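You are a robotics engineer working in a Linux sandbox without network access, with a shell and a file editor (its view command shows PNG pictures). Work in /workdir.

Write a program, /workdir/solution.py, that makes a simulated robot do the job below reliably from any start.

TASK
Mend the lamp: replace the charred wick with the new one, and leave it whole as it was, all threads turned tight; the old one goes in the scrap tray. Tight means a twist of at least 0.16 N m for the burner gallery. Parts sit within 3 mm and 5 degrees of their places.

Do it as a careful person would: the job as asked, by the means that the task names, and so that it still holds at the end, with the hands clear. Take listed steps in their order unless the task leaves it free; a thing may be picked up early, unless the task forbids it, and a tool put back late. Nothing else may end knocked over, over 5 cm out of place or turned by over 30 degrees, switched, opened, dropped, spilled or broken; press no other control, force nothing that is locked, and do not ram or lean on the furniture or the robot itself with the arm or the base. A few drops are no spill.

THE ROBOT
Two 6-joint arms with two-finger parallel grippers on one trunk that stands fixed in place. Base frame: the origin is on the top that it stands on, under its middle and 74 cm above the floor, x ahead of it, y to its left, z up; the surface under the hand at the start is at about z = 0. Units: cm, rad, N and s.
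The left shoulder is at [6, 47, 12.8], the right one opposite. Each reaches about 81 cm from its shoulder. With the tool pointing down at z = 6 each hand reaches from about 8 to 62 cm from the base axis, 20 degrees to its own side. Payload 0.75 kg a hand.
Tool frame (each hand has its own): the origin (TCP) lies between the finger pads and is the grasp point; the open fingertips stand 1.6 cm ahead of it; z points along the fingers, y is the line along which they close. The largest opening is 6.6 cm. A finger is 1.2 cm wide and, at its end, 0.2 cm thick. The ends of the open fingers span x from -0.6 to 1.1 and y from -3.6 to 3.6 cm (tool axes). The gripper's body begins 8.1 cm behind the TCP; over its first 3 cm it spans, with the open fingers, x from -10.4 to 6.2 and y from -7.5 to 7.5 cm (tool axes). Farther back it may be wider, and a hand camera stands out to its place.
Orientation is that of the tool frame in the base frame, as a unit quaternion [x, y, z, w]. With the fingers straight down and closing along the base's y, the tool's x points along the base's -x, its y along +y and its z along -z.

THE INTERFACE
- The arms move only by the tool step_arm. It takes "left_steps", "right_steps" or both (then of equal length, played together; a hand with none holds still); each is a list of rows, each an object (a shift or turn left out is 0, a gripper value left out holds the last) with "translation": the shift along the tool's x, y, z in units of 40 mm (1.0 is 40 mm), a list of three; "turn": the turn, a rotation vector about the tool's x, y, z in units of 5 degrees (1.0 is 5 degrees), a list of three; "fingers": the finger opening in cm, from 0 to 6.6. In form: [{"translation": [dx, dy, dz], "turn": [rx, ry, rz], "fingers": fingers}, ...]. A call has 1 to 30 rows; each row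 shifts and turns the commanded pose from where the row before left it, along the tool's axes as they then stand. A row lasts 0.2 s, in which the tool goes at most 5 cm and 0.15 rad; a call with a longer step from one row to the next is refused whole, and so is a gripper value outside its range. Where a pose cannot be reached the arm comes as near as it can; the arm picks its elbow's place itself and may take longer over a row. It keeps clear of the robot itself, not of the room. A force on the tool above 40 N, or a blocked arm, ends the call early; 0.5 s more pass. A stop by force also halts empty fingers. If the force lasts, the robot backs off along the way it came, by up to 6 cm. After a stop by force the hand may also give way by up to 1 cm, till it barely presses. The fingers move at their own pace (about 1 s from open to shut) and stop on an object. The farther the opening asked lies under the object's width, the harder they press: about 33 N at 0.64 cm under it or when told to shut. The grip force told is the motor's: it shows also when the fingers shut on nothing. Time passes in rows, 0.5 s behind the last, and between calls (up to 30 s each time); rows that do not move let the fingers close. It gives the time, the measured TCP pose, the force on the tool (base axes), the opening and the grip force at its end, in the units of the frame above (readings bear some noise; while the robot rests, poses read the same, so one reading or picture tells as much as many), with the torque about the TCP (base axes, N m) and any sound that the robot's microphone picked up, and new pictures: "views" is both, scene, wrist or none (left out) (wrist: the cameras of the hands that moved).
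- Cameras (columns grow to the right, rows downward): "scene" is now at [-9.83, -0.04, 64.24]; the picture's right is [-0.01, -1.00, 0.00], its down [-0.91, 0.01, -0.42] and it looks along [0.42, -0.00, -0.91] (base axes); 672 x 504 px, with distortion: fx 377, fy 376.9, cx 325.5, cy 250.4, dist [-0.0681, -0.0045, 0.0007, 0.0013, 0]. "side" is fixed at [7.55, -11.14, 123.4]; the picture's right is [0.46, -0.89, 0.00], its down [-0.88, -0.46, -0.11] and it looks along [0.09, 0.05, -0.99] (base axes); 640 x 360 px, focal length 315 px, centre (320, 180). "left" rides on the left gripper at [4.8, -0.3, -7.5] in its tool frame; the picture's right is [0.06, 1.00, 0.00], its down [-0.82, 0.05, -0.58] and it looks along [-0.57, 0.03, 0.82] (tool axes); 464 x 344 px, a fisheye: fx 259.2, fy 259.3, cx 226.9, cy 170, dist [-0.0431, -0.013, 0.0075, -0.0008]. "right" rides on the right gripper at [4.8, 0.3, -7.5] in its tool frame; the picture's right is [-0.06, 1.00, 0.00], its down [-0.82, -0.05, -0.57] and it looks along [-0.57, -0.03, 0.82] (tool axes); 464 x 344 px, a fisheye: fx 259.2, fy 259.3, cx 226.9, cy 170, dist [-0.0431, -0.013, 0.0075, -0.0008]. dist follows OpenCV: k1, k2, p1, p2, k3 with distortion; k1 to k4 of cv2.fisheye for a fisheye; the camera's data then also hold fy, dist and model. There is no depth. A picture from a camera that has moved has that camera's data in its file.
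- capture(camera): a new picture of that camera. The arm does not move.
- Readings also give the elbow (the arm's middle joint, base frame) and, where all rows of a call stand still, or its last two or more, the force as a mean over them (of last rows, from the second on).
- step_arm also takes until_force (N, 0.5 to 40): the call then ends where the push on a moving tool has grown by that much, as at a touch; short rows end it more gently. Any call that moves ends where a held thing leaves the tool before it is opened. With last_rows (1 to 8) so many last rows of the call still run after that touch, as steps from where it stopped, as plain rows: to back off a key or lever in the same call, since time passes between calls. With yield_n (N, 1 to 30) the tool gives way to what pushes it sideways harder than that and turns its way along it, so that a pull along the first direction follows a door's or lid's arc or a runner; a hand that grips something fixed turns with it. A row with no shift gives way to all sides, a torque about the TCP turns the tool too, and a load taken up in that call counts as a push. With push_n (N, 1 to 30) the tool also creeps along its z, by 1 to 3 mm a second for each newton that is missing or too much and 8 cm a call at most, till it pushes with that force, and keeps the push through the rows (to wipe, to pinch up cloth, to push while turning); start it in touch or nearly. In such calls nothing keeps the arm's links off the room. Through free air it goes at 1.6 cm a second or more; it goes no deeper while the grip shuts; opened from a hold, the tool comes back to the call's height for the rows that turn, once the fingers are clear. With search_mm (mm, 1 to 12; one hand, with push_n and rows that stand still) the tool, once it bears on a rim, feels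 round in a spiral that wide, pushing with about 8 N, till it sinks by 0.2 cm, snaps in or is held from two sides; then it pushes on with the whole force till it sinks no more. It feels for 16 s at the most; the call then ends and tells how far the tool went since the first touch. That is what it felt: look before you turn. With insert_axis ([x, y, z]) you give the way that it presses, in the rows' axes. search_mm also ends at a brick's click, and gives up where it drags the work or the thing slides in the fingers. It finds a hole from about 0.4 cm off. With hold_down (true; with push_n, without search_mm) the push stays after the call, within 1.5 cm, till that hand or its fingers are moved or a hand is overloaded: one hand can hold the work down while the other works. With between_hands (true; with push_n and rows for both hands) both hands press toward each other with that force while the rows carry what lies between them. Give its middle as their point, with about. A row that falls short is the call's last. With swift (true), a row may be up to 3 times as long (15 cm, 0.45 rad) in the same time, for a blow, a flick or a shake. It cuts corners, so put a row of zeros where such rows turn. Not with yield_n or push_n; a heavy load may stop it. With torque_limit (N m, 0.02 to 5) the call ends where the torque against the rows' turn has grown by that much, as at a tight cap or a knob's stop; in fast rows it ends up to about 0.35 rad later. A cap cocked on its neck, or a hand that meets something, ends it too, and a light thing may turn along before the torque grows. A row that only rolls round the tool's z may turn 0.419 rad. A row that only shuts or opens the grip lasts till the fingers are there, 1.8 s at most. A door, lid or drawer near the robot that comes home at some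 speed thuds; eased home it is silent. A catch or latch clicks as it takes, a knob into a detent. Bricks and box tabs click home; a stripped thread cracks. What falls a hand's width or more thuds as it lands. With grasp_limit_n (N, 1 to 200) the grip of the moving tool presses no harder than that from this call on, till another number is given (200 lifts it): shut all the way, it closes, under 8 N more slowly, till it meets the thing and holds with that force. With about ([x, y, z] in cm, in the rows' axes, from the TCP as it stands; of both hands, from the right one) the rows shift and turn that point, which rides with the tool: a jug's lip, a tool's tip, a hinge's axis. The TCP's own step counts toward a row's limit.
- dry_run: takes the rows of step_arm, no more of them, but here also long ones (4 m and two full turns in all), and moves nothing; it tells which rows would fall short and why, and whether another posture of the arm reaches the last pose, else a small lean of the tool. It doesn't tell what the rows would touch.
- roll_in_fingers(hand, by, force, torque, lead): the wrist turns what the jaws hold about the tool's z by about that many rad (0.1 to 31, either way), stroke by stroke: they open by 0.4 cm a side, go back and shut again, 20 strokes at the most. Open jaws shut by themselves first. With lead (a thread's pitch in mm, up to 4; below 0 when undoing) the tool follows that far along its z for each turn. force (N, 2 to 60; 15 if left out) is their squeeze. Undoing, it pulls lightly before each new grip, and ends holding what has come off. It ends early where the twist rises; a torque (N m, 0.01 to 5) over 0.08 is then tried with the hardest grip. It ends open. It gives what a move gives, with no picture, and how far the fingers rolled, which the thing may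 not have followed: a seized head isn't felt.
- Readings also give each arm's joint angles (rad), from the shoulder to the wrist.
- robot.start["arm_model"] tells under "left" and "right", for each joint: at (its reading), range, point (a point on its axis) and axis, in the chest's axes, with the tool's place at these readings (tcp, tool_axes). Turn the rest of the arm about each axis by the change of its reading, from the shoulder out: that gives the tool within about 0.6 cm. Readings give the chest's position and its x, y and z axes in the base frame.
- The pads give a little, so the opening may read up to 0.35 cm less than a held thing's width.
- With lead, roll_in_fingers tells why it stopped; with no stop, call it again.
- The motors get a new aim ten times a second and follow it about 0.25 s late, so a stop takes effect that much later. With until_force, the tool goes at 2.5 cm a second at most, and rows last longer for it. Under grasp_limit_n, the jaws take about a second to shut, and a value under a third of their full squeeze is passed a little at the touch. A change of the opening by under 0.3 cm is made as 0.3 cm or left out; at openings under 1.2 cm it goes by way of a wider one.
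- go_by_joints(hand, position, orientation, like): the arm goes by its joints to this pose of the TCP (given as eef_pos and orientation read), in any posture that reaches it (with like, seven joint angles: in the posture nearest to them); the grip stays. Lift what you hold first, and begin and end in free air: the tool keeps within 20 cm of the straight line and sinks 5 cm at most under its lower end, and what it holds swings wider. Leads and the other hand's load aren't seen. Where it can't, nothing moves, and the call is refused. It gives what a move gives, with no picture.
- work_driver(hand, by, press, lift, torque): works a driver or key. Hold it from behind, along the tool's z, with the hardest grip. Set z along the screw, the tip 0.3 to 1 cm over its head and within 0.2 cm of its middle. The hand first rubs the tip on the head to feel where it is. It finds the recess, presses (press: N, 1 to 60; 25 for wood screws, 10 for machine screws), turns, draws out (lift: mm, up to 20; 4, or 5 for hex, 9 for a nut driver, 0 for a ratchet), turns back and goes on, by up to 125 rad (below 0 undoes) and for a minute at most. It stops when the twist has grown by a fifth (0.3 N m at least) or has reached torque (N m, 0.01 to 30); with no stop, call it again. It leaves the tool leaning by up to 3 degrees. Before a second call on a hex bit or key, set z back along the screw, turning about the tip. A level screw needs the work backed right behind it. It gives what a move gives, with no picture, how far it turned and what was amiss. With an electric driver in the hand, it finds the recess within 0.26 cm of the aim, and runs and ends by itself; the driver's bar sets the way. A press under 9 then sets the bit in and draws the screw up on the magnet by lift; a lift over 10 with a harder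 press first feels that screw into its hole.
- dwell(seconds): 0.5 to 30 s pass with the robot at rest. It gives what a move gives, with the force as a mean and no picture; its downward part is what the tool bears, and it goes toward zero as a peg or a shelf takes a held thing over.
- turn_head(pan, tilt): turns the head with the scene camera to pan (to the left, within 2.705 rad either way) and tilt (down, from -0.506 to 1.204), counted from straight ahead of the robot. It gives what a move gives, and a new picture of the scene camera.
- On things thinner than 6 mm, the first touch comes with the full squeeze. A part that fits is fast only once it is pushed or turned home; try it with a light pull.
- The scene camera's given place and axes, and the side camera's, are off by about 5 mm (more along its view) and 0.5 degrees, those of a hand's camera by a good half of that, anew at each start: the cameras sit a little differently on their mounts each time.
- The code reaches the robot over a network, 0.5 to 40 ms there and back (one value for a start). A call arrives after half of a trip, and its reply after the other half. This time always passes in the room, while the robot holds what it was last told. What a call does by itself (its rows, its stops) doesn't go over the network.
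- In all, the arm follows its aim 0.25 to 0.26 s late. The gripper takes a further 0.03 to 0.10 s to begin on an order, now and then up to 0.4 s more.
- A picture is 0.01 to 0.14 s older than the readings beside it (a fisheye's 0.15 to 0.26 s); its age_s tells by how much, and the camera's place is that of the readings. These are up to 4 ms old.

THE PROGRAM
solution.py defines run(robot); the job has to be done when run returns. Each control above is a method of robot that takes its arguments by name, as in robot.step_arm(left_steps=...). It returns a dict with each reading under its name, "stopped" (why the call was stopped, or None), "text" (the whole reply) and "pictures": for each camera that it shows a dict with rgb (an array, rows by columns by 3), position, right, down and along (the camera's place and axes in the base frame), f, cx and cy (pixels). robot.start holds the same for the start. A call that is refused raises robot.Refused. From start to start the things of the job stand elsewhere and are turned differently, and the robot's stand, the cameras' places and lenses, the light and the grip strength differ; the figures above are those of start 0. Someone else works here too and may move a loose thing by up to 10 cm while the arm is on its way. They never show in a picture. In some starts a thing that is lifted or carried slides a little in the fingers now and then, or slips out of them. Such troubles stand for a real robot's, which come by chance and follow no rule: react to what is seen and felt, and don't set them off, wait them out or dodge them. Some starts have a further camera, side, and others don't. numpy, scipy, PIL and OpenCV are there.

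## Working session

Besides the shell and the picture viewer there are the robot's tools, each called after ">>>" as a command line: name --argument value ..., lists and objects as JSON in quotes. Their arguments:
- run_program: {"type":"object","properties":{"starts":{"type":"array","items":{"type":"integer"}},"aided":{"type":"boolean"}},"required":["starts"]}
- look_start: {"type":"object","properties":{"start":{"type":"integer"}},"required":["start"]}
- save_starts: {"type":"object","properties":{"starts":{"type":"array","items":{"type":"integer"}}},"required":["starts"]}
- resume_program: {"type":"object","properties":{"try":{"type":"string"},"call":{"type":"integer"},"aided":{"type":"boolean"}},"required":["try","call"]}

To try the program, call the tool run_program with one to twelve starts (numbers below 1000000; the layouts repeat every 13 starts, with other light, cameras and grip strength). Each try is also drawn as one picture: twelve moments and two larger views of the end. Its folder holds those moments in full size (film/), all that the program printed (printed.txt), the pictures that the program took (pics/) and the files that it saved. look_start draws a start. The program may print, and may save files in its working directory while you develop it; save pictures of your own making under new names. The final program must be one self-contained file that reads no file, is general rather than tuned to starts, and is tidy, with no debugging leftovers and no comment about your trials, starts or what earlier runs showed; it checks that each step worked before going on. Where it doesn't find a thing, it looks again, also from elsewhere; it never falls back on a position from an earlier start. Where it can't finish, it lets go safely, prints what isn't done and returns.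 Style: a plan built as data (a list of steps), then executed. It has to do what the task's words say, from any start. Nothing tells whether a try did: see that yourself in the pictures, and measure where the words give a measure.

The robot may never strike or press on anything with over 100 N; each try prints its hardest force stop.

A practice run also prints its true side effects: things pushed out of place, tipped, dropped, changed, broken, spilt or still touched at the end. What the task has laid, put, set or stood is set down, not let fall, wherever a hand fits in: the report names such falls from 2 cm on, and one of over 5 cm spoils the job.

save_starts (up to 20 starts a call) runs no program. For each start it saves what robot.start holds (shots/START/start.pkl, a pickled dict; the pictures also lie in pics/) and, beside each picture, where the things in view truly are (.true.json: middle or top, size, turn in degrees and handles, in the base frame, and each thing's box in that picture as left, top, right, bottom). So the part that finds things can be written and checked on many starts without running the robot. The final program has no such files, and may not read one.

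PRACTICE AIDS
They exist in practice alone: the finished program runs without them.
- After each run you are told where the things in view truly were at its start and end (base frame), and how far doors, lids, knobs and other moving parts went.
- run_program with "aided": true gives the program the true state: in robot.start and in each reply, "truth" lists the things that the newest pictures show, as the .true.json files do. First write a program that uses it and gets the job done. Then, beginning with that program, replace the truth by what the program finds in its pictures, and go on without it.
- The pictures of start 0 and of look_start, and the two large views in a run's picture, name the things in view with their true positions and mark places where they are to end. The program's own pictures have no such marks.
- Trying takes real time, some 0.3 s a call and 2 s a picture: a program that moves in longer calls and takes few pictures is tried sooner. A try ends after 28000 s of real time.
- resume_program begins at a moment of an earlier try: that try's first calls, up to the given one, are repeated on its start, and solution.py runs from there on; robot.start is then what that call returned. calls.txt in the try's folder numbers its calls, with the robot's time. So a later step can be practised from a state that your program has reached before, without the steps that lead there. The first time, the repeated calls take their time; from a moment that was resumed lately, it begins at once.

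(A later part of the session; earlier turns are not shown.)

>>> run_program --starts '[112,113,114,115,116,117,118,119,120,121,122,123]'

```text
start 112: the program ran to its end; ended at 1513 s after 913 calls; force stops 0; side effects: none; picture: runs/059_start112/film.png
truly, at the start (base frame, cm): lamp base middle [17.4, 2.5, 7.0], turned -109.0 degrees; new wick middle [-2.7, -14.2, 1.8], turned -124.0 degrees; lamp chimney middle [17.4, 2.5, 17.9], turned -109.0 degrees; lamp shade middle [17.4, 2.5, 17.3], turned -109.0 degrees; flame spreader middle [17.4, 2.5, 13.9], turned -109.0 degrees; scrap top [19.4, -19.3, 0.4], turned -76.0 degrees; scrap tray middle [19.4, -19.3, 1.1], turned -76.0 degrees; leaflet middle [40.7, -38.4, 13.3], turned -96.0 degrees; wooden holder middle [-3.2, 15.0, 0.8], turned -65.0 degrees
truly, at the end (base frame, cm): lamp base middle [17.3, 1.9, 7.0], turned -112.0 degrees; new wick middle [17.4, 1.8, 12.2], turned -177.0 degrees; lamp chimney middle [17.3, 1.9, 17.9], turned -109.0 degrees; lamp shade middle [17.4, 1.9, 17.3], turned -112.0 degrees; burner gallery middle [17.3, 1.9, 11.2], turned -150.0 degrees; flame spreader middle [17.3, 1.9, 13.9], turned -112.0 degrees; charred wick middle [19.8, -19.2, 2.2], turned -123.0 degrees; scrap top [19.4, -19.3, 0.4], turned -76.0 degrees; leaflet middle [40.7, -38.4, 13.3], turned -96.0 degrees
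find the things
gauge the right arm
gauge the left arm
take the shade off
take the chimney off
hold the lamp's foot
pull the flame spreader out
unscrew the burner gallery
put the burner gallery aside
put the charred wick in the scrap tray
fit the new wick
  it sits 0.9 mm and 0.6 degrees off its place
put the burner gallery on
  it sits 0.2 mm and 0.5 degrees off its place
screw the burner gallery tight
  the twist is 0.89 N m; it sits 0.2 mm and 0.3 degrees off its place
press the flame spreader in
  it sits 1.0 mm and 0.1 degrees off its place
let go of the lamp's foot
put the chimney on
  it sits 0.5 mm and 0.1 degrees off its place
put the shade on
  it sits 1.6 mm and 0.3 degrees off its place
see that the charred wick is still in the tray
stand clear
The lamp is mended.

start 113: the program ran to its end; ended at 1523 s after 912 calls; force stops 0; side effects: none; picture: runs/059_start113/film.png
truly, at the start (base frame, cm): lamp base middle [18.7, -0.7, 7.0], turned -67.0 degrees; new wick middle [-0.5, -9.8, 1.8], turned -117.0 degrees; lamp chimney middle [18.7, -0.7, 17.9], turned -67.0 degrees; lamp shade middle [18.7, -0.7, 17.3], turned -67.0 degrees; flame spreader middle [18.7, -0.7, 13.9], turned -67.0 degrees; scrap top [12.5, -23.3, 0.4], turned -81.0 degrees; leaflet middle [40.4, -39.0, 13.3], turned -80.0 degrees; scrap tray middle [12.5, -23.3, 1.1], turned -81.0 degrees
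truly, at the end (base frame, cm): lamp base middle [18.7, -0.6, 7.0], turned -67.0 degrees; new wick middle [18.7, -0.5, 12.2], turned -120.0 degrees; lamp chimney middle [18.7, -0.5, 17.9], turned -66.0 degrees; lamp shade middle [18.7, -0.6, 17.3], turned -68.0 degrees; burner gallery middle [18.7, -0.6, 11.2], turned -71.0 degrees; flame spreader middle [18.7, -0.6, 13.9], turned -70.0 degrees; charred wick middle [12.8, -23.2, 2.2], turned -68.0 degrees; scrap top [12.5, -23.3, 0.4], turned -81.0 degrees; leaflet middle [40.4, -39.0, 13.3], turned -80.0 degrees
find the things
gauge the right arm
gauge the left arm
take the shade off
take the chimney off
hold the lamp's foot
pull the flame spreader out
unscrew the burner gallery
put the burner gallery aside
put the charred wick in the scrap tray
fit the new wick
  it sits 0.6 mm and 0.5 degrees off its place
put the burner gallery on
  it sits 0.3 mm and 0.3 degrees off its place
screw the burner gallery tight
  the twist is 0.32 N m; it sits 0.4 mm and 0.3 degrees off its place
press the flame spreader in
  it sits 1.3 mm and 0.4 degrees off its place
let go of the lamp's foot
put the chimney on
  it sits 0.7 mm and 0.1 degrees off its place
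put the shade on
  it sits 0.4 mm and 0.2 degrees off its place
see that the charred wick is still in the tray
stand clear
The lamp is mended.

start 114: the program ran to its end; ended at 1443 s after 851 calls; force stops 0; side effects: none; picture: runs/059_start114/film.png
truly, at the start (base frame, cm): lamp base middle [14.4, -5.5, 7.0], turned -89.0 degrees; new wick middle [-7.4, -9.3, 1.8], turned -106.0 degrees; lamp chimney middle [14.4, -5.5, 17.9], turned -89.0 degrees; lamp shade middle [14.4, -5.5, 17.3], turned -89.0 degrees; burner gallery middle [14.4, -5.5, 11.2], turned -89.0 degrees; flame spreader middle [14.4, -5.5, 13.9], turned -89.0 degrees; scrap top [10.9, -26.6, 0.4], turned -98.0 degrees; leaflet middle [37.4, -34.9, 13.3], turned -94.0 degrees; scrap tray middle [10.9, -26.6, 1.1], turned -98.0 degrees
truly, at the end (base frame, cm): lamp base middle [14.4, -5.5, 7.0], turned -89.0 degrees; new wick middle [14.5, -5.6, 12.2], turned -117.0 degrees; lamp chimney middle [14.4, -5.5, 17.9], turned -87.0 degrees; lamp shade middle [14.4, -5.5, 17.3], turned -89.0 degrees; burner gallery middle [14.4, -5.5, 11.2], turned -114.0 degrees; flame spreader middle [14.4, -5.5, 13.9], turned -69.0 degrees; charred wick middle [11.1, -26.5, 2.2], turned -92.0 degrees; scrap top [11.0, -26.5, 0.4], turned -98.0 degrees; leaflet middle [37.4, -34.9, 13.3], turned -94.0 degrees; scrap tray middle [11.0, -26.5, 1.1], turned -98.0 degrees
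find the things
gauge the right arm
gauge the left arm
take the shade off
take the chimney off
hold the lamp's foot
pull the flame spreader out
unscrew the burner gallery
put the burner gallery aside
put the charred wick in the scrap tray
fit the new wick
  it sits 1.2 mm and 0.5 degrees off its place
put the burner gallery on
  it sits 0.2 mm and 0.2 degrees off its place
screw the burner gallery tight
  the twist is 0.30 N m; it sits 0.6 mm and 0.4 degrees off its place
press the flame spreader in
  it sits 1.0 mm and 0.8 degrees off its place
let go of the lamp's foot
put the chimney on
  it sits 0.4 mm and 0.4 degrees off its place
put the shade on
  it sits 0.9 mm and 0.3 degrees off its place
see that the charred wick is still in the tray
stand clear
The lamp is mended.

start 115: the program ran to its end; ended at 1401 s after 845 calls; force stops 0; side effects: none; picture: runs/059_start115/film.png
truly, at the start (base frame, cm): lamp base middle [16.4, -13.2, 7.0], turned -89.0 degrees; new wick middle [6.1, -25.1, 1.8], turned -91.0 degrees; lamp chimney middle [16.4, -13.2, 17.9], turned -89.0 degrees; lamp shade middle [16.4, -13.2, 17.3], turned -89.0 degrees; flame spreader middle [16.4, -13.2, 13.9], turned -89.0 degrees; scrap top [19.0, -31.1, 0.4], turned -99.0 degrees; leaflet middle [43.7, -38.0, 13.3], turned -94.0 degrees; scrap tray middle [19.0, -31.1, 1.1], turned -99.0 degrees
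truly, at the end (base frame, cm): lamp base middle [16.6, -13.7, 7.0], turned -87.0 degrees; new wick middle [16.6, -13.7, 12.2], turned -108.0 degrees; lamp chimney middle [16.6, -13.7, 17.9], turned -90.0 degrees; lamp shade middle [16.7, -13.5, 17.3], turned -90.0 degrees; burner gallery middle [16.6, -13.7, 11.2], turned -135.0 degrees; flame spreader middle [16.6, -13.7, 13.9], turned -50.0 degrees; charred wick middle [19.0, -30.7, 2.2], turned -109.0 degrees; scrap top [19.0, -31.1, 0.4], turned -99.0 degrees; leaflet middle [43.7, -38.0, 13.3], turned -94.0 degrees; scrap tray middle [19.0, -31.1, 1.1], turned -99.0 degrees
find the things
gauge the right arm
gauge the left arm
take the shade off
take the chimney off
hold the lamp's foot
pull the flame spreader out
unscrew the burner gallery
put the burner gallery aside
put the charred wick in the scrap tray
fit the new wick
  it sits 0.7 mm and 0.5 degrees off its place
put the burner gallery on
  it sits 0.4 mm and 0.5 degrees off its place
screw the burner gallery tight
  the twist is 0.55 N m; it sits 0.7 mm and 0.5 degrees off its place
press the flame spreader in
  it sits 0.9 mm and 0.6 degrees off its place
let go of the lamp's foot
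put the chimney on
  it sits 0.8 mm and 0.2 degrees off its place
put the shade on
  it sits 1.5 mm and 0.4 degrees off its place
see that the charred wick is still in the tray
stand clear
The lamp is mended.

start 116: the program ran to its end; ended at 1512 s after 905 calls; force stops 0; side effects: none; picture: runs/059_start116/film.png
truly, at the start (base frame, cm): lamp base middle [18.4, 1.1, 7.0], turned -67.0 degrees; new wick middle [0.6, -18.5, 1.8], turned -81.0 degrees; lamp chimney middle [18.4, 1.1, 17.9], turned -67.0 degrees; lamp shade middle [18.4, 1.1, 17.3], turned -67.0 degrees; burner gallery middle [18.4, 1.1, 11.2], turned -67.0 degrees; flame spreader middle [18.4, 1.1, 13.9], turned -67.0 degrees; scrap top [15.1, -20.6, 0.4], turned -64.0 degrees; leaflet middle [37.5, -37.7, 13.3], turned -97.0 degrees; scrap tray middle [15.1, -20.6, 1.1], turned -64.0 degrees
truly, at the end (base frame, cm): lamp base middle [18.5, 1.2, 7.0], turned -67.0 degrees; new wick middle [18.5, 1.2, 12.2], turned -39.0 degrees; lamp chimney middle [18.5, 1.3, 17.9], turned -66.0 degrees; lamp shade middle [18.6, 1.3, 17.3], turned -69.0 degrees; burner gallery middle [18.5, 1.2, 11.2], turned -78.0 degrees; flame spreader middle [18.5, 1.2, 13.9], turned -69.0 degrees; charred wick middle [15.6, -20.5, 2.2], turned -74.0 degrees; scrap top [15.1, -20.6, 0.4], turned -64.0 degrees; leaflet middle [37.5, -37.7, 13.3], turned -97.0 degrees
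find the things
gauge the right arm
gauge the left arm
take the shade off
take the chimney off
hold the lamp's foot
pull the flame spreader out
unscrew the burner gallery
put the burner gallery aside
put the charred wick in the scrap tray
fit the new wick
  it sits 1.0 mm and 0.4 degrees off its place
put the burner gallery on
  it sits 0.3 mm and 0.9 degrees off its place
screw the burner gallery tight
  the twist is 0.36 N m; it sits 0.7 mm and 0.8 degrees off its place
press the flame spreader in
  it sits 1.0 mm and 0.4 degrees off its place
let go of the lamp's foot
put the chimney on
  it sits 0.6 mm and 0.2 degrees off its place
put the shade on
  it sits 1.3 mm and 0.3 degrees off its place
see that the charred wick is still in the tray
stand clear
The lamp is mended.

start 117: the program ran to its end; ended at 1699 s after 838 calls; force stops 0; side effects: none; picture: runs/059_start117/film.png
truly, at the start (base frame, cm): lamp base middle [17.8, -1.2, 7.0], turned -109.0 degrees; new wick middle [1.2, -15.1, 1.8], turned -102.0 degrees; lamp chimney middle [17.8, -1.2, 17.9], turned -109.0 degrees; lamp shade middle [17.8, -1.2, 17.3], turned -109.0 degrees; burner gallery middle [17.8, -1.2, 11.2], turned -109.0 degrees; flame spreader middle [17.8, -1.2, 13.9], turned -109.0 degrees; scrap top [10.9, -23.5, 0.4], turned -89.0 degrees; leaflet middle [38.3, -39.1, 13.3], turned -102.0 degrees; scrap tray middle [10.9, -23.5, 1.1], turned -89.0 degrees
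truly, at the end (base frame, cm): lamp base middle [17.8, -1.0, 7.0], turned -109.0 degrees; new wick middle [17.7, -0.9, 12.2], turned -169.0 degrees; lamp chimney middle [-3.6, -30.3, 6.8], turned -64.0 degrees; lamp shade middle [38.9, -1.0, 4.1], turned -132.0 degrees; burner gallery middle [17.8, -1.0, 11.2], turned -129.0 degrees; flame spreader middle [24.1, -31.6, 1.8], turned -3.0 degrees; charred wick middle [11.3, -23.5, 2.2], turned -108.0 degrees; scrap top [10.9, -23.5, 0.4], turned -89.0 degrees; leaflet middle [38.3, -39.1, 13.3], turned -102.0 degrees
find the things
gauge the right arm
gauge the left arm
take the shade off
  the right arm was stopped: stopped in row 1 (right hand): the held thing left the tool; the commanded pose is now the measured one
take the chimney off
hold the lamp's foot
pull the flame spreader out
unscrew the burner gallery
put the burner gallery aside
put the charred wick in the scrap tray
fit the new wick
  it sits 1.1 mm and 0.4 degrees off its place
put the burner gallery on
  it sits 0.4 mm and 0.5 degrees off its place
screw the burner gallery tight
  the twist is 0.31 N m; it sits 0.8 mm and 0.7 degrees off its place
press the flame spreader in
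  it found no way there; nothing moved
  it found no way there; nothing moved
  it found no way there; nothing moved
  it found no way there; nothing moved
put down what is in the hand
let go of the lamp's foot
stand clear
  the right arm does not follow
NOT DONE: press the flame spreader in; let go of the lamp's foot; put the chimney on; put the shade on; see that the charred wick is still in the tray; stand clear

start 118: the program ran to its end; ended at 1446 s after 873 calls; force stops 0; side effects: none; picture: runs/059_start118/film.png
truly, at the start (base frame, cm): lamp base middle [17.1, -6.9, 7.0], turned -99.0 degrees; new wick middle [-2.1, -18.0, 1.8], turned -76.0 degrees; lamp chimney middle [17.1, -6.9, 17.9], turned -99.0 degrees; lamp shade middle [17.1, -6.9, 17.3], turned -99.0 degrees; burner gallery middle [17.1, -6.9, 11.2], turned -99.0 degrees; flame spreader middle [17.1, -6.9, 13.9], turned -99.0 degrees; scrap top [21.6, -27.3, 0.4], turned -114.0 degrees; leaflet middle [45.0, -33.7, 13.3], turned -78.0 degrees; scrap tray middle [21.6, -27.3, 1.1], turned -114.0 degrees
truly, at the end (base frame, cm): lamp base middle [17.0, -7.0, 7.0], turned -99.0 degrees; new wick middle [17.0, -7.0, 12.2], turned -108.0 degrees; lamp chimney middle [17.0, -6.9, 17.9], turned -98.0 degrees; lamp shade middle [16.9, -7.0, 17.3], turned -98.0 degrees; burner gallery middle [17.0, -7.0, 11.2], turned -127.0 degrees; flame spreader middle [17.0, -7.0, 13.9], turned -138.0 degrees; charred wick middle [21.8, -27.2, 2.2], turned -122.0 degrees; scrap top [21.6, -27.3, 0.4], turned -114.0 degrees; leaflet middle [45.0, -33.7, 13.3], turned -78.0 degrees; scrap tray middle [21.6, -27.3, 1.1], turned -114.0 degrees
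find the things
gauge the right arm
gauge the left arm
take the shade off
take the chimney off
hold the lamp's foot
pull the flame spreader out
unscrew the burner gallery
put the burner gallery aside
put the charred wick in the scrap tray
fit the new wick
  it sits 1.2 mm and 0.5 degrees off its place
put the burner gallery on
  it sits 0.1 mm and 0.3 degrees off its place
screw the burner gallery tight
  the twist is 0.31 N m; it sits 0.7 mm and 0.6 degrees off its place
press the flame spreader in
  it sits 0.9 mm and 0.5 degrees off its place
let go of the lamp's foot
put the chimney on
  it sits 0.4 mm and 0.3 degrees off its place
put the shade on
  it sits 1.2 mm and 0.4 degrees off its place
see that the charred wick is still in the tray
stand clear
The lamp is mended.

start 119: the program ran to its end; ended at 1457 s after 873 calls; force stops 0; side effects: none; picture: runs/059_start119/film.png
truly, at the start (base frame, cm): lamp base middle [18.0, -8.8, 7.0], turned -88.0 degrees; new wick middle [4.2, -13.9, 1.8], turned -99.0 degrees; lamp chimney middle [18.0, -8.8, 17.9], turned -88.0 degrees; lamp shade middle [18.0, -8.8, 17.3], turned -88.0 degrees; burner gallery middle [18.0, -8.8, 11.2], turned -88.0 degrees; flame spreader middle [18.0, -8.8, 13.9], turned -88.0 degrees; scrap top [14.4, -28.4, 0.4], turned -76.0 degrees; leaflet middle [50.6, -39.8, 13.3], turned -91.0 degrees; scrap tray middle [14.4, -28.4, 1.1], turned -76.0 degrees
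truly, at the end (base frame, cm): lamp base middle [17.9, -9.3, 7.0], turned -86.0 degrees; new wick middle [18.0, -9.3, 12.2], turned -78.0 degrees; lamp chimney middle [17.9, -9.3, 17.9], turned -89.0 degrees; lamp shade middle [18.0, -9.3, 17.3], turned -88.0 degrees; burner gallery middle [17.9, -9.3, 11.2], turned -135.0 degrees; flame spreader middle [17.9, -9.3, 13.9], turned -88.0 degrees; charred wick middle [14.5, -28.5, 2.2], turned -107.0 degrees; scrap top [14.4, -28.4, 0.4], turned -76.0 degrees; leaflet middle [50.6, -39.8, 13.3], turned -91.0 degrees; scrap tray middle [14.4, -28.4, 1.1], turned -76.0 degrees
find the things
gauge the right arm
gauge the left arm
take the shade off
take the chimney off
hold the lamp's foot
pull the flame spreader out
unscrew the burner gallery
put the burner gallery aside
put the charred wick in the scrap tray
fit the new wick
  it sits 1.1 mm and 0.4 degrees off its place
put the burner gallery on
  it sits 0.2 mm and 0.5 degrees off its place
screw the burner gallery tight
  the twist is 0.68 N m; it sits 0.5 mm and 0.1 degrees off its place
press the flame spreader in
  it sits 1.6 mm and 0.8 degrees off its place
let go of the lamp's foot
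put the chimney on
  it sits 0.8 mm and 0.2 degrees off its place
put the shade on
  it sits 0.9 mm and 0.3 degrees off its place
see that the charred wick is still in the tray
stand clear
The lamp is mended.

start 120: the program ran to its end; ended at 1438 s after 860 calls; force stops 0; side effects: none; picture: runs/059_start120/film.png
truly, at the start (base frame, cm): lamp base middle [19.1, -0.7, 7.0], turned -73.0 degrees; new wick middle [1.4, -8.6, 1.8], turned -101.0 degrees; lamp chimney middle [19.1, -0.7, 17.9], turned -73.0 degrees; lamp shade middle [19.1, -0.7, 17.3], turned -73.0 degrees; flame spreader middle [19.1, -0.7, 13.9], turned -73.0 degrees; scrap top [12.9, -20.6, 0.4], turned -107.0 degrees; leaflet middle [39.9, -39.5, 13.3], turned -87.0 degrees; scrap tray middle [12.9, -20.6, 1.1], turned -107.0 degrees; wooden holder middle [13.3, 26.4, 0.8], turned -114.0 degrees
truly, at the end (base frame, cm): lamp base middle [19.2, -1.3, 7.0], turned -75.0 degrees; new wick middle [19.2, -1.3, 12.2], turned -125.0 degrees; lamp chimney middle [19.2, -1.3, 17.9], turned -70.0 degrees; lamp shade middle [19.2, -1.3, 17.3], turned -73.0 degrees; burner gallery middle [19.2, -1.3, 11.2], turned -98.0 degrees; flame spreader middle [19.2, -1.3, 13.9], turned -73.0 degrees; charred wick middle [13.1, -20.8, 2.2], turned -72.0 degrees; scrap top [12.9, -20.6, 0.4], turned -107.0 degrees; leaflet middle [39.9, -39.5, 13.3], turned -87.0 degrees; wooden holder middle [13.3, 26.4, 0.8], turned -114.0 degrees
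find the things
gauge the right arm
gauge the left arm
take the shade off
take the chimney off
hold the lamp's foot
pull the flame spreader out
unscrew the burner gallery
put the burner gallery aside
put the charred wick in the scrap tray
fit the new wick
  it sits 0.6 mm and 0.4 degrees off its place
put the burner gallery on
  it sits 0.3 mm and 0.7 degrees off its place
screw the burner gallery tight
  the twist is 0.32 N m; it sits 0.6 mm and 0.3 degrees off its place
press the flame spreader in
  it sits 1.6 mm and 0.4 degrees off its place
let go of the lamp's foot
put the chimney on
  it sits 0.7 mm and 0.2 degrees off its place
put the shade on
  it sits 0.0 mm and 0.3 degrees off its place
see that the charred wick is still in the tray
stand clear
The lamp is mended.

start 121: the program ran to its end; ended at 1521 s after 892 calls; force stops 0; side effects: none; picture: runs/059_start121/film.png
truly, at the start (base frame, cm): lamp base middle [17.7, 0.9, 7.0], turned -81.0 degrees; new wick middle [2.1, -14.4, 1.8], turned -80.0 degrees; lamp chimney middle [17.7, 0.9, 17.9], turned -81.0 degrees; lamp shade middle [17.7, 0.9, 17.3], turned -81.0 degrees; burner gallery middle [17.7, 0.9, 11.2], turned -81.0 degrees; flame spreader middle [17.7, 0.9, 13.9], turned -81.0 degrees; scrap top [21.6, -20.9, 0.4], turned -111.0 degrees; leaflet middle [43.4, -36.0, 13.3], turned -90.0 degrees; scrap tray middle [21.6, -20.9, 1.1], turned -111.0 degrees; wooden holder middle [15.3, 20.1, 0.8], turned -70.0 degrees
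truly, at the end (base frame, cm): lamp base middle [18.1, 0.4, 7.0], turned -79.0 degrees; new wick middle [18.1, 0.4, 12.2], turned -101.0 degrees; lamp chimney middle [18.1, 0.5, 17.9], turned -82.0 degrees; lamp shade middle [18.2, 0.5, 17.3], turned -81.0 degrees; burner gallery middle [18.1, 0.4, 11.2], turned -132.0 degrees; flame spreader middle [18.1, 0.4, 13.9], turned -81.0 degrees; charred wick middle [21.9, -20.6, 2.2], turned -96.0 degrees; scrap top [21.6, -20.8, 0.4], turned -111.0 degrees; leaflet middle [43.4, -36.0, 13.3], turned -90.0 degrees
find the things
gauge the right arm
gauge the left arm
take the shade off
take the chimney off
hold the lamp's foot
pull the flame spreader out
unscrew the burner gallery
put the burner gallery aside
put the charred wick in the scrap tray
fit the new wick
  it sits 0.6 mm and 0.5 degrees off its place
put the burner gallery on
  it sits 0.5 mm and 0.9 degrees off its place
screw the burner gallery tight
  the twist is 0.78 N m; it sits 0.0 mm and 0.1 degrees off its place
press the flame spreader in
  it sits 1.7 mm and 0.3 degrees off its place
let go of the lamp's foot
put the chimney on
  it sits 0.6 mm and 0.3 degrees off its place
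put the shade on
  it sits 1.6 mm and 0.5 degrees off its place
see that the charred wick is still in the tray
stand clear
The lamp is mended.

start 122: the program ran to its end; ended at 1631 s after 1003 calls; force stops 1, the hardest at 40 N; side effects: none; picture: runs/059_start122/film.png
truly, at the start (base frame, cm): lamp base middle [16.0, 3.3, 7.0], turned -95.0 degrees; new wick middle [0.8, -15.4, 1.8], turned -84.0 degrees; lamp chimney middle [16.0, 3.3, 17.9], turned -95.0 degrees; lamp shade middle [16.0, 3.3, 17.3], turned -95.0 degrees; burner gallery middle [16.0, 3.3, 11.2], turned -95.0 degrees; flame spreader middle [16.0, 3.3, 13.9], turned -95.0 degrees; scrap top [14.1, -19.5, 0.4], turned -61.0 degrees; scrap tray middle [14.1, -19.5, 1.1], turned -61.0 degrees; leaflet middle [39.4, -35.1, 13.3], turned -103.0 degrees; wooden holder middle [16.4, 31.2, 0.8], turned -94.0 degrees
truly, at the end (base frame, cm): lamp base middle [16.3, 2.7, 7.0], turned -94.0 degrees; new wick middle [16.4, 2.7, 12.2], turned -35.0 degrees; lamp chimney middle [16.3, 2.7, 17.9], turned -94.0 degrees; lamp shade middle [16.3, 2.6, 17.3], turned -94.0 degrees; burner gallery middle [16.3, 2.7, 11.2], turned -149.0 degrees; flame spreader middle [16.3, 2.7, 13.9], turned -92.0 degrees; charred wick middle [14.1, -19.4, 2.2], turned -101.0 degrees; scrap top [14.1, -19.5, 0.4], turned -61.0 degrees; leaflet middle [39.4, -35.1, 13.3], turned -103.0 degrees; wooden holder middle [16.4, 31.2, 0.8], turned -94.0 degrees
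find the things
gauge the right arm
gauge the left arm
take the shade off
take the chimney off
hold the lamp's foot
pull the flame spreader out
unscrew the burner gallery
put the burner gallery aside
put the charred wick in the scrap tray
fit the new wick
  it sits 1.0 mm and 0.4 degrees off its place
put the burner gallery on
  it sits 0.8 mm and 0.3 degrees off its place
screw the burner gallery tight
  the twist is 0.30 N m; it sits 0.4 mm and 0.4 degrees off its place
press the flame spreader in
  it sits 2.0 mm and 0.5 degrees off its place
let go of the lamp's foot
put the chimney on
  it sits 0.8 mm and 0.3 degrees off its place
put the shade on
  the right arm was stopped: stopped in row 3 (right hand): the force on the tool passed its limit at 40 N (the readings are from after the stop); the commanded pose is now the measured one
  it sits 0.7 mm and 0.4 degrees off its place
see that the charred wick is still in the tray
stand clear
The lamp is mended.

start 123: the program ran to its end; ended at 1570 s after 946 calls; force stops 0; side effects: none; picture: runs/059_start123/film.png
truly, at the start (base frame, cm): lamp base middle [16.2, -2.9, 7.0], turned -82.0 degrees; new wick middle [-3.1, -12.8, 1.8], turned -106.0 degrees; lamp chimney middle [16.2, -2.9, 17.9], turned -82.0 degrees; lamp shade middle [16.2, -2.9, 17.3], turned -82.0 degrees; flame spreader middle [16.2, -2.9, 13.9], turned -82.0 degrees; scrap top [12.3, -20.6, 0.4], turned -91.0 degrees; leaflet middle [40.1, -37.0, 13.3], turned -71.0 degrees; scrap tray middle [12.3, -20.6, 1.1], turned -91.0 degrees; wooden holder middle [12.5, 26.7, 0.8], turned -71.0 degrees
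truly, at the end (base frame, cm): lamp base middle [16.1, -3.2, 7.0], turned -80.0 degrees; new wick middle [16.2, -3.2, 12.2], turned -153.0 degrees; lamp chimney middle [16.1, -3.2, 17.9], turned -84.0 degrees; lamp shade middle [16.1, -3.1, 17.3], turned -82.0 degrees; burner gallery middle [16.1, -3.2, 11.2], turned 147.0 degrees; flame spreader middle [16.1, -3.2, 13.9], turned -83.0 degrees; charred wick middle [12.5, -20.4, 2.2], turned -82.0 degrees; scrap top [12.3, -20.6, 0.4], turned -91.0 degrees; leaflet middle [40.1, -37.0, 13.3], turned -71.0 degrees; wooden holder middle [12.5, 26.7, 0.8], turned -71.0 degrees
find the things
gauge the right arm
gauge the left arm
take the shade off
take the chimney off
hold the lamp's foot
pull the flame spreader out
unscrew the burner gallery
put the burner gallery aside
put the charred wick in the scrap tray
fit the new wick
  it sits 0.9 mm and 0.5 degrees off its place
put the burner gallery on
  it sits 0.4 mm and 0.5 degrees off its place
screw the burner gallery tight
  the twist is 0.32 N m; it sits 0.5 mm and 0.4 degrees off its place
press the flame spreader in
  it sits 0.7 mm and 0.6 degrees off its place
let go of the lamp's foot
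put the chimney on
  it sits 0.9 mm and 0.2 degrees off its place
put the shade on
  it sits 1.4 mm and 0.7 degrees off its place
see that the charred wick is still in the tray
stand clear
The lamp is mended.
```

```bash
cd /workdir && cat src/d_arm.py; tail -90 runs/059_start117/calls.txt | cut -c1-220
```

```text
# ---------------------------------------------------------------- the arms

JOINTS = [0, 1, 3, 4, 5, 6]                                  # the third of the seven readings is no joint
PLAY = np.array([5.0, 7.5, 8.0, 2.0, 2.5, 3.5]) * 1e-3       # rad by which friction holds a joint behind its order
LEAST_MOVE = np.array([1.0, 0.9, 1.2, 2.0, 2.0, 4.0]) * 1e-3
STIFFNESS = np.array([200, 250, 200, 80, 80, 10]) * 100.0    # N cm for a rad
STRAIGHT = 0.2                                               # rad: rows cannot steer a wrist that is bent less
OPEN = 6.6

# The inner edge of a finger as its camera sees it, and the outlines of what it hides (tool frame, jaws shut).
FINGER_EDGE = np.array([(1.604, 1.971, -2.2), (0.886, 0.028, 1.704), (-0.11, -0.005, 1.615), (-2.562, 0.69, -5.0)])
FINGER_OUTLINES = [np.vstack([FINGER_EDGE, [(-3.1, 0.85, -6.6), (-3, 4, -7), (1.8, 2.9, -4)]]),
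                   np.array([(2.1, 0.9, -3.2), (2.1, 3.2, -3.2), (2.1, 3.4, -4.8), (0, 4, -7.2), (-3, 4, -7.2),
                             (-3, 0.9, -7.2)])]

# Balls (x, y, z, radius) that fill a finger and the rest of the hand, in the tool frame.
FINGER_BALLS = np.array([(0.4, 0.2, 1.1, 0.7), (0.2, 0.7, -0.6, 1.2), (0, 1.2, -2.6, 1.8), (-1, 1.4, -5.2, 1.9),
                         (1, 1.4, -5.2, 1.9)])
HAND_BALLS = np.array([(-0.3, y, -8.7, 2.1) for y in (-5.8, -3, 0, 3, 5.8)]
                      + [(4.7, y, -8.4, 1.8) for y in (-1, 1)] + [(3.8, 0, -10.5, 2.0)]
                      + [(x, 0, -11.5, 2.7) for x in (-5, -8.2)] + [(0, 0, z, 3.8) for z in (-13, -16.5, -20)])


class Chain:
    """The kinematics of one arm; joint angles may come in batches."""

    def __init__(self, start, side):
        model = {key: np.array(value) for key, value in start['arm_model'][side].items()}
        chest, axes = np.array(start['chest position']), np.array(start['chest axes'])
        self.zero, self.range = model['at'][JOINTS], model['range'][JOINTS]
        self.points, self.axes = model['point'][JOINTS] @ axes + chest, model['axis'][JOINTS] @ axes
        self.axes /= norm(self.axes, axis=1, keepdims=True)
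        self.skews = np.cross(np.eye(3), self.axes[:, None])
        self.tcp = model['tcp'] @ axes + chest
        self.tool = Rotation.from_matrix((model['tool_axes'] @ axes).T).as_matrix()
        self.shoulder, self.sense = self.points[1], np.sign(self.axes[0, 2])

    def corrected(self, errors):
        """The chain with six joint offsets and a turn of the tool."""
        other = copy.copy(self)
        other.zero, other.tool = self.zero - errors[:6], self.tool @ turn_by(errors[6:9])
        return other

    def links(self, q):
        """The tool's place and frame, and a point and the axis of each joint."""
        angle = (q - self.zero)[..., None, None]
        turns = np.eye(3) + np.sin(angle) * self.skews + (1 - np.cos(angle)) * self.skews @ self.skews
        frame, shift, points, axes = turns[..., 0, :, :] * 0 + np.eye(3), 0.0, [], []
        for i in range(6):
            points.append(frame @ self.points[i] + shift)
            axes.append(frame @ self.axes[i])
            frame = frame @ turns[..., i, :, :]
            shift = points[-1] - frame @ self.points[i]
        return frame @ self.tcp + shift, frame @ self.tool, np.stack(points, -2), np.stack(axes, -2)

    def pose(self, q):
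        return self.links(q)[:2]

    def heading(self, point):
        away = point - self.shoulder
        return np.degrees(np.arctan2(away[..., 1], away[..., 0]))

    def solve(self, place, frame, q, locked=()):
        """Joint angles for a pose, from q on, and by how much (cm) they miss it."""
        for _ in range(40):
            tcp, tool, points, axes = self.links(q)
            miss = np.concatenate([place - tcp, 20 * turn_of(frame @ np.swapaxes(tool, -1, -2))], -1)
            jac = np.concatenate([np.cross(axes, tcp[..., None, :] - points), 20 * axes], -1)
            jac[..., list(locked), :] = 0
            step = np.linalg.solve(jac @ np.swapaxes(jac, -1, -2) + 0.5 * np.eye(6), jac @ miss[..., None])[..., 0]
            most = np.abs(step).max(-1, keepdims=True)
            q = np.clip(q + step / np.maximum(1, most / 0.3), self.range[:, 0] + 0.02, self.range[:, 1] - 0.02)
            if most.max() < 2e-5:
                break
        return q, norm(miss, axis=-1)

    def posture(self, place, frame):
        """Joint angles for a pose with the elbow up and the forearm unrolled, and their miss."""
        heading = np.radians(self.heading(place - 20 * frame[..., 2]))
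        twist = heading - np.arctan2(-frame[..., 0, 1], frame[..., 1, 1]) + np.pi
        q = np.zeros(heading.shape + (6,)) + [0, 0, 1.2, 0, 1.2, 0]
        q[..., 0], q[..., 5] = self.sense * heading, self.sense * (twist % (2 * np.pi) - np.pi)
        return self.solve(place, frame, self.solve(place, frame, q, locked=[3])[0])

    def balls(self, q, opening, load=()):
        """Centres and radii of balls that fill the forearm, the hand and its load."""
        tcp, tool, points, _ = self.links(q)
        finger = FINGER_BALLS + [0, opening / 2, 0, 0]
        local = np.vstack([finger, finger * [1, -1, 1, 1], HAND_BALLS, np.reshape(load, (-1, 4))])
        hand = tcp[..., None, :] + local[:, :3] @ np.swapaxes(tool, -1, -2)
        elbow, wrist = points[..., 2:3, :], (tcp - 20 * tool[..., 2])[..., None, :]
        forearm = elbow + np.linspace(0, 0.85, 6)[:, None] * (wrist - elbow)
        return np.concatenate([hand, forearm], -2), np.r_[local[:, 3], np.full(6, 4.5)]


class Arm:
    """One arm, steered by its joints so that their friction is made up for."""

    def __init__(self, robot, side):
        self.robot, self.side, self.other = robot, side, None
        self.motor = self.chain = Chain(robot.start, side)
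        self.errors, self.heard = np.zeros(9), ''
        self.friction = np.c_[np.zeros(6), PLAY]                 # per joint: bias and play of its order
        self.doubt = np.array([np.diag([0.004, 0.25 * play]) ** 2 for play in PLAY])
        self.read(robot.start)
        self.order = self.q
        camera, (tcp, tool) = Picture(robot.start['pictures'][side]), self.motor.pose(self.q)
        self.mount = (tool.T @ (camera.place - tcp), tool.T @ camera.frame)

    def read(self, reply):
        own = {key[len(self.side) + 1:]: value for key, value in reply.items() if key.startswith(self.side + '_')}
        tool = Rotation.from_quat(own['orientation']).as_matrix()
        self.q = self.motor.solve(np.array(own['eef_pos']), tool, np.array(own['joint angles'])[JOINTS])[0]
        self.opening, self.torque = own['gripper_width'], np.array(own['torque'])
        self.force = np.array(own.get('mean force', own['contact_force']))
        self.heard += str(reply.get('heard') or '')
        if reply.get('stopped'):
            self.order = self.q

    def heed(self, reply):
        self.read(reply)
        self.other.read(reply)
        if reply['stopped']:
            raise Trouble(f"the {self.side} arm was stopped: {reply['stopped']}")
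        return reply

    def send(self, rows, **options):
        """Play rows. Where one falls short, the rest are lost and the order has to be given anew."""
        reply = None
        for first in range(0, len(rows), 30):
            reply = self.heed(self.robot.step_arm(**{self.side + '_steps': rows[first:first + 30]}, **options))
            if any('out of reach' in key for key in reply):
                self.swing(self.q)
                raise Trouble(f'the {self.side} arm falls short of its way')
        return reply

    def swing(self, order):
        """Go to an order by the joints, which also makes the robot's own order the same as this one."""
        place, frame = self.motor.pose(order)
        reply = self.robot.go_by_joints(hand=self.side, position=place.tolist(), like=np.insert(order, 2, 0).tolist(),
                                        orientation=Rotation.from_matrix(frame).as_quat().tolist())
        self.order = order
        self.heed(reply)

    def pose(self):
        return self.chain.pose(self.q)

    def rows_to(self, order):
        """The rows that take the standing order to a new one."""
        count = int(np.abs(order - self.order).sum() / 0.14) + 1
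        while True:
            places, frames = self.motor.pose(np.linspace(self.order, order, count + 1))
            shifts = np.einsum('nij,ni->nj', frames[:-1], np.diff(places, axis=0))
            if norm(shifts, axis=1).max() < 4.5:
                break
            count += 1
        turns = np.degrees(turn_of(np.swapaxes(frames[:-1], 1, 2) @ frames[1:]))
        self.order = order
        return [{'translation': shift.tolist(), 'turn': turn.tolist()} for shift, turn in zip(shifts / 4, turns / 5)]

    def follow(self, path, learn=True):
        """Go through a list of joint angles. In free air, learn from where the joints come to rest."""
        start = aim = self.q
        way, rows = np.zeros(6), []
        for q in path:
            moves = np.abs(q - aim) > LEAST_MOVE
            way, aim = np.where(moves, np.sign(q - aim), way), np.where(moves, q, aim)
            order = aim + self.friction[:, 0] + way * self.friction[:, 1]
            if min(abs(order[4]), np.sign(order[4]) * self.order[4]) > STRAIGHT:
                rows += self.rows_to(order)
            elif abs(order[4]) > STRAIGHT or q is path[-1]:
                self.send(rows)
                self.swing(order)
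                rows = []
        self.send(rows + [{}, {}])
        if np.abs(self.q - self.order).max() > 0.3:
            self.swing(self.q)
            raise Trouble(f'the {self.side} arm does not follow')
        if learn:
            self.doubt[:, 0, 0] += 4e-4 ** 2 + 3e-3 ** 2 * np.abs(self.q - start).sum()
            basis = np.c_[np.ones(6), way] * np.abs(way)[:, None]
            spread = np.einsum('jab,jb->ja', self.doubt, basis)
            gain = spread / ((spread * basis).sum(1, keepdims=True) + 2e-3 ** 2)
            self.friction += gain * np.clip(aim - self.q, -0.01, 0.01)[:, None]
            self.doubt -= gain[:, :, None] * spread[:, None, :]

    def relax(self):
        self.follow([self.q], learn=False)

    def line(self, place, frame, pace):
        """Joint angles along the straight way to a pose, `pace` cm a row."""
        tcp, tool = self.pose()
        turn = turn_of(tool.T @ frame)
        count = int(max(norm(place - tcp), 15 * norm(turn)) / pace) + 1
        path = [self.q]
        for share in np.arange(1, count + 1) / count:
            q, miss = self.chain.solve(tcp + share * (place - tcp), tool @ turn_by(share * turn), path[-1])
            if miss > 0.6:
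                raise Trouble(f'the {self.side} arm cannot reach {np.round(place)}')
            path.append(q)
        return path[1:]

    def move(self, place, frame=None, pace=1.2, within=0.3, learn=True):
        """Go straight to a pose, and correct till the tool is within so many cm."""
        frame = self.pose()[1] if frame is None else frame
        for _ in range(5):
            self.follow(self.line(place, frame, pace), learn)
            tcp, tool = self.pose()
            if norm(tcp - place) < within and np.degrees(norm(turn_of(tool.T @ frame))) < 0.3 + 3 * within:
                break
        if norm(tcp - place) > 1.5:
            raise Trouble(f'the {self.side} arm does not get to {np.round(place)}')

    def feel_down(self, goal, frame, touch, beyond):
        """Step down through the goal till something resists, or `beyond` it; tells how far past it the tool got.

        Nothing is expected in its way till `touch` cm past the goal (negative: before it)."""
        ahead = past = goal[2] - self.pose()[0][2]
        while past < beyond:
            ahead += 0.2
            self.follow([self.chain.solve(goal - ahead * UP, frame, self.q)[0]], learn=ahead < touch)
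            past = goal[2] - self.pose()[0][2]
            if self.force[2] + 10 * (ahead - past) > (12 if ahead < touch else 9.5):
                break
        return past

    def press(self, place, frame, force):
        """Order the soft joints so far beyond a pose that the tool, if it is held there, presses with a force."""
        q = self.chain.solve(place, frame, self.q)[0]
        tcp, _, points, axes = self.chain.links(q)
        self.follow([q + np.cross(axes, tcp - points) @ force / STIFFNESS], learn=False)

    def jaws(self, opening, squeeze=200):
        self.send([{'fingers': float(min(opening, OPEN))}], grasp_limit_n=squeeze)
        self.send([{}, {}])
        self.doubt[:, 0, 0] += 2e-3 ** 2

    def look(self):
        """A picture of the hand's camera, placed by the corrected chain, with the fingers masked."""
        picture = Picture(self.send([{}], views='wrist')['pictures'][self.side])
        picture.q, picture.opening = self.q, self.opening
        return self.placed(picture)

    def placed(self, picture):
        v, u = np.indices(picture.hidden.shape)
        mask = (np.hypot(u - picture.centre[0], v - picture.centre[1]) > 0.95 * picture.focal[0]).astype(np.uint8)
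        for corners in FINGER_OUTLINES:
            corners = corners + [0, picture.opening / 2, 0]
            border = np.linspace(corners, np.roll(corners, -1, 0), 8, axis=1).reshape(-1, 3)
            for mirror in (1, -1):
                pixels = picture.seen_from(*self.mount).pixels(border * [1, mirror, 1])
                cv2.fillPoly(mask, [np.round(pixels).astype(np.int32)], 1)
        picture.hidden = cv2.dilate(mask, np.ones((7, 7), np.uint8)) > 0
        tcp, tool = self.chain.pose(picture.q)
        return picture.seen_from(tcp + tool @ self.mount[0], tool @ self.mount[1])

    def find_mount(self, picture):
        """Correct the camera's place on the hand by the fingers' edges in a picture."""
        points, tangents = [], []
        for mirror in (1, -1):
            corners = (FINGER_EDGE + [0, picture.opening / 2, 0]) * [1, mirror, 1]
            for a, b, span in zip(corners, corners[1:], [(0.3, 0.95, 16), (0.2, 0.8, 8), (0.04, 0.9, 24)]):
                points += [a + share * (b - a) for share in np.linspace(*span)]
                tangents += [mirror * (a - b)] * span[2]
        points, count, (place, frame) = np.array(points), len(points), self.mount
        normals = normals_of(picture.seen_from(place, frame), points, np.array(tangents))

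        def pixels(x):
            return picture.seen_from(place + x[:3], frame @ turn_by(x[3:])).pixels(points)

        dim = cv2.GaussianBlur(np.minimum(picture.rgb.max(2), 100).astype(np.float32), (0, 0), 1.5)
        shifts = np.stack(np.meshgrid(*[np.arange(-0.8, 0.81, 0.16)] * 3), -1).reshape(-1, 1, 3)
        tried = picture.seen_from(place, frame).pixels(points - shifts)
        contrast = (sample(dim, tried + 2 * normals) - sample(dim, tried - 2 * normals)).mean(1)
        x = np.r_[shifts[contrast.argmax(), 0], 0, 0, 0]
        for reach in (5, 4, 3, 2, 2):
            edges = Edges(points, pixels(x), normals, np.tile(GREY, (count, 1)), np.zeros(count, bool))
            targets, strength = seek_edges(picture.blurred(0.6), edges, reach, 6)
            x = least_squares(lambda x: np.r_[((pixels(x) - targets) * normals).sum(1) * (strength > 0) / 0.4,
                                              x / np.repeat([0.3, 0.005], 3)], x, count, 2, reach)
        self.mount = (place + x[:3], frame @ turn_by(x[3:]))

    def calibrate(self, views, landmark):
        """Fit the joints' offsets to views (q, Pose in the tool frame) of one upright point; tells where that lies."""
        q = np.array([q for q, _ in views])
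        points, axes = np.array([(seen.foot, seen.axis) for _, seen in views]).transpose(1, 0, 2)[..., None]
        spreads = np.r_[0.04, 0.015, 0.015, [0.05] * 3, [0.005] * 3, 0.5, 0.5]

        def residuals(x):
            tcp, tool = self.motor.corrected(x).pose(q)
            off = tcp + (tool @ points)[..., 0] - landmark - flat(x[9:])
            return np.r_[off.ravel() / 0.1, (tool @ axes)[:, :2].ravel() / 0.004, x / spreads]

        x = least_squares(residuals, np.r_[self.errors, 0, 0], 5 * len(views), 6, 2.5)
        if np.abs(residuals(x)[:3 * len(views)]).max() > 8:
            raise Trouble(f'the views of the {self.side} camera do not agree')
        self.errors, self.chain = x[:9], self.motor.corrected(x)
        return landmark + flat(x[9:])


745 1421.5 s step_arm
746 1422.6 s step_arm
747 1423.7 s step_arm
748 1424.9 s step_arm
749 1426.0 s step_arm
750 1427.1 s step_arm
751 1428.3 s step_arm
752 1429.4 s step_arm
753 1430.5 s step_arm
754 1431.7 s step_arm
755 1432.8 s step_arm
756 1433.9 s step_arm
757 1435.0 s step_arm
758 1436.2 s step_arm
759 1437.3 s step_arm
760 1438.4 s step_arm
761 1439.6 s step_arm
762 1440.9 s step_arm
763 1441.8 s step_arm
764 1444.0 s step_arm
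765 1445.5 s step_arm
766 1446.6 s step_arm
767 1453.2 s step_arm
768 1454.9 s step_arm
769 1455.6 s step_arm
770 1462.2 s step_arm
771 1463.5 s step_arm
772 1464.3 s step_arm
773 1470.8 s step_arm
774 1477.4 s step_arm
775 1478.1 s step_arm
776 1493.3 s step_arm
777 1495.1 s step_arm
778 1495.8 s step_arm
779 1498.7 s step_arm
780 1501.1 s step_arm
781 1501.1 s capture
782 1503.8 s step_arm
783 1510.4 s step_arm
784 1514.3 s step_arm
785 1515.0 s step_arm
786 1521.6 s step_arm
787 1523.7 s step_arm
788 1524.5 s step_arm
789 1531.0 s step_arm
790 1537.5 s step_arm
791 1538.3 s step_arm
792 1552.0 s step_arm
793 1555.6 s step_arm
794 1556.3 s step_arm
795 1560.0 s step_arm
796 1562.6 s step_arm
797 1562.6 s capture
798 1565.5 s step_arm
799 1572.0 s step_arm
800 1575.5 s step_arm
801 1576.3 s step_arm
802 1582.8 s step_arm
803 1585.2 s step_arm
804 1585.9 s step_arm
805 1592.5 s step_arm
806 1599.0 s step_arm
807 1599.7 s step_arm
808 1614.0 s step_arm
809 1616.3 s step_arm
810 1617.1 s step_arm
811 1621.0 s step_arm
812 1623.6 s step_arm
813 1623.6 s capture
814 1626.3 s step_arm
815 1632.9 s step_arm
816 1635.6 s step_arm
817 1636.3 s step_arm
818 1642.9 s step_arm
819 1645.2 s step_arm
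820 1646.0 s step_arm
821 1652.5 s step_arm
822 1659.1 s step_arm
823 1659.8 s step_arm
824 1673.2 s step_arm
825 1676.5 s step_arm
826 1678.9 s step_arm
827 1678.9 s capture
828 1681.6 s step_arm
829 1688.2 s step_arm
830 1692.1 s step_arm
831 1692.8 s go_by_joints
832 1694.4 s step_arm
833 1694.4 s capture
834 1699.4 s step_arm
```

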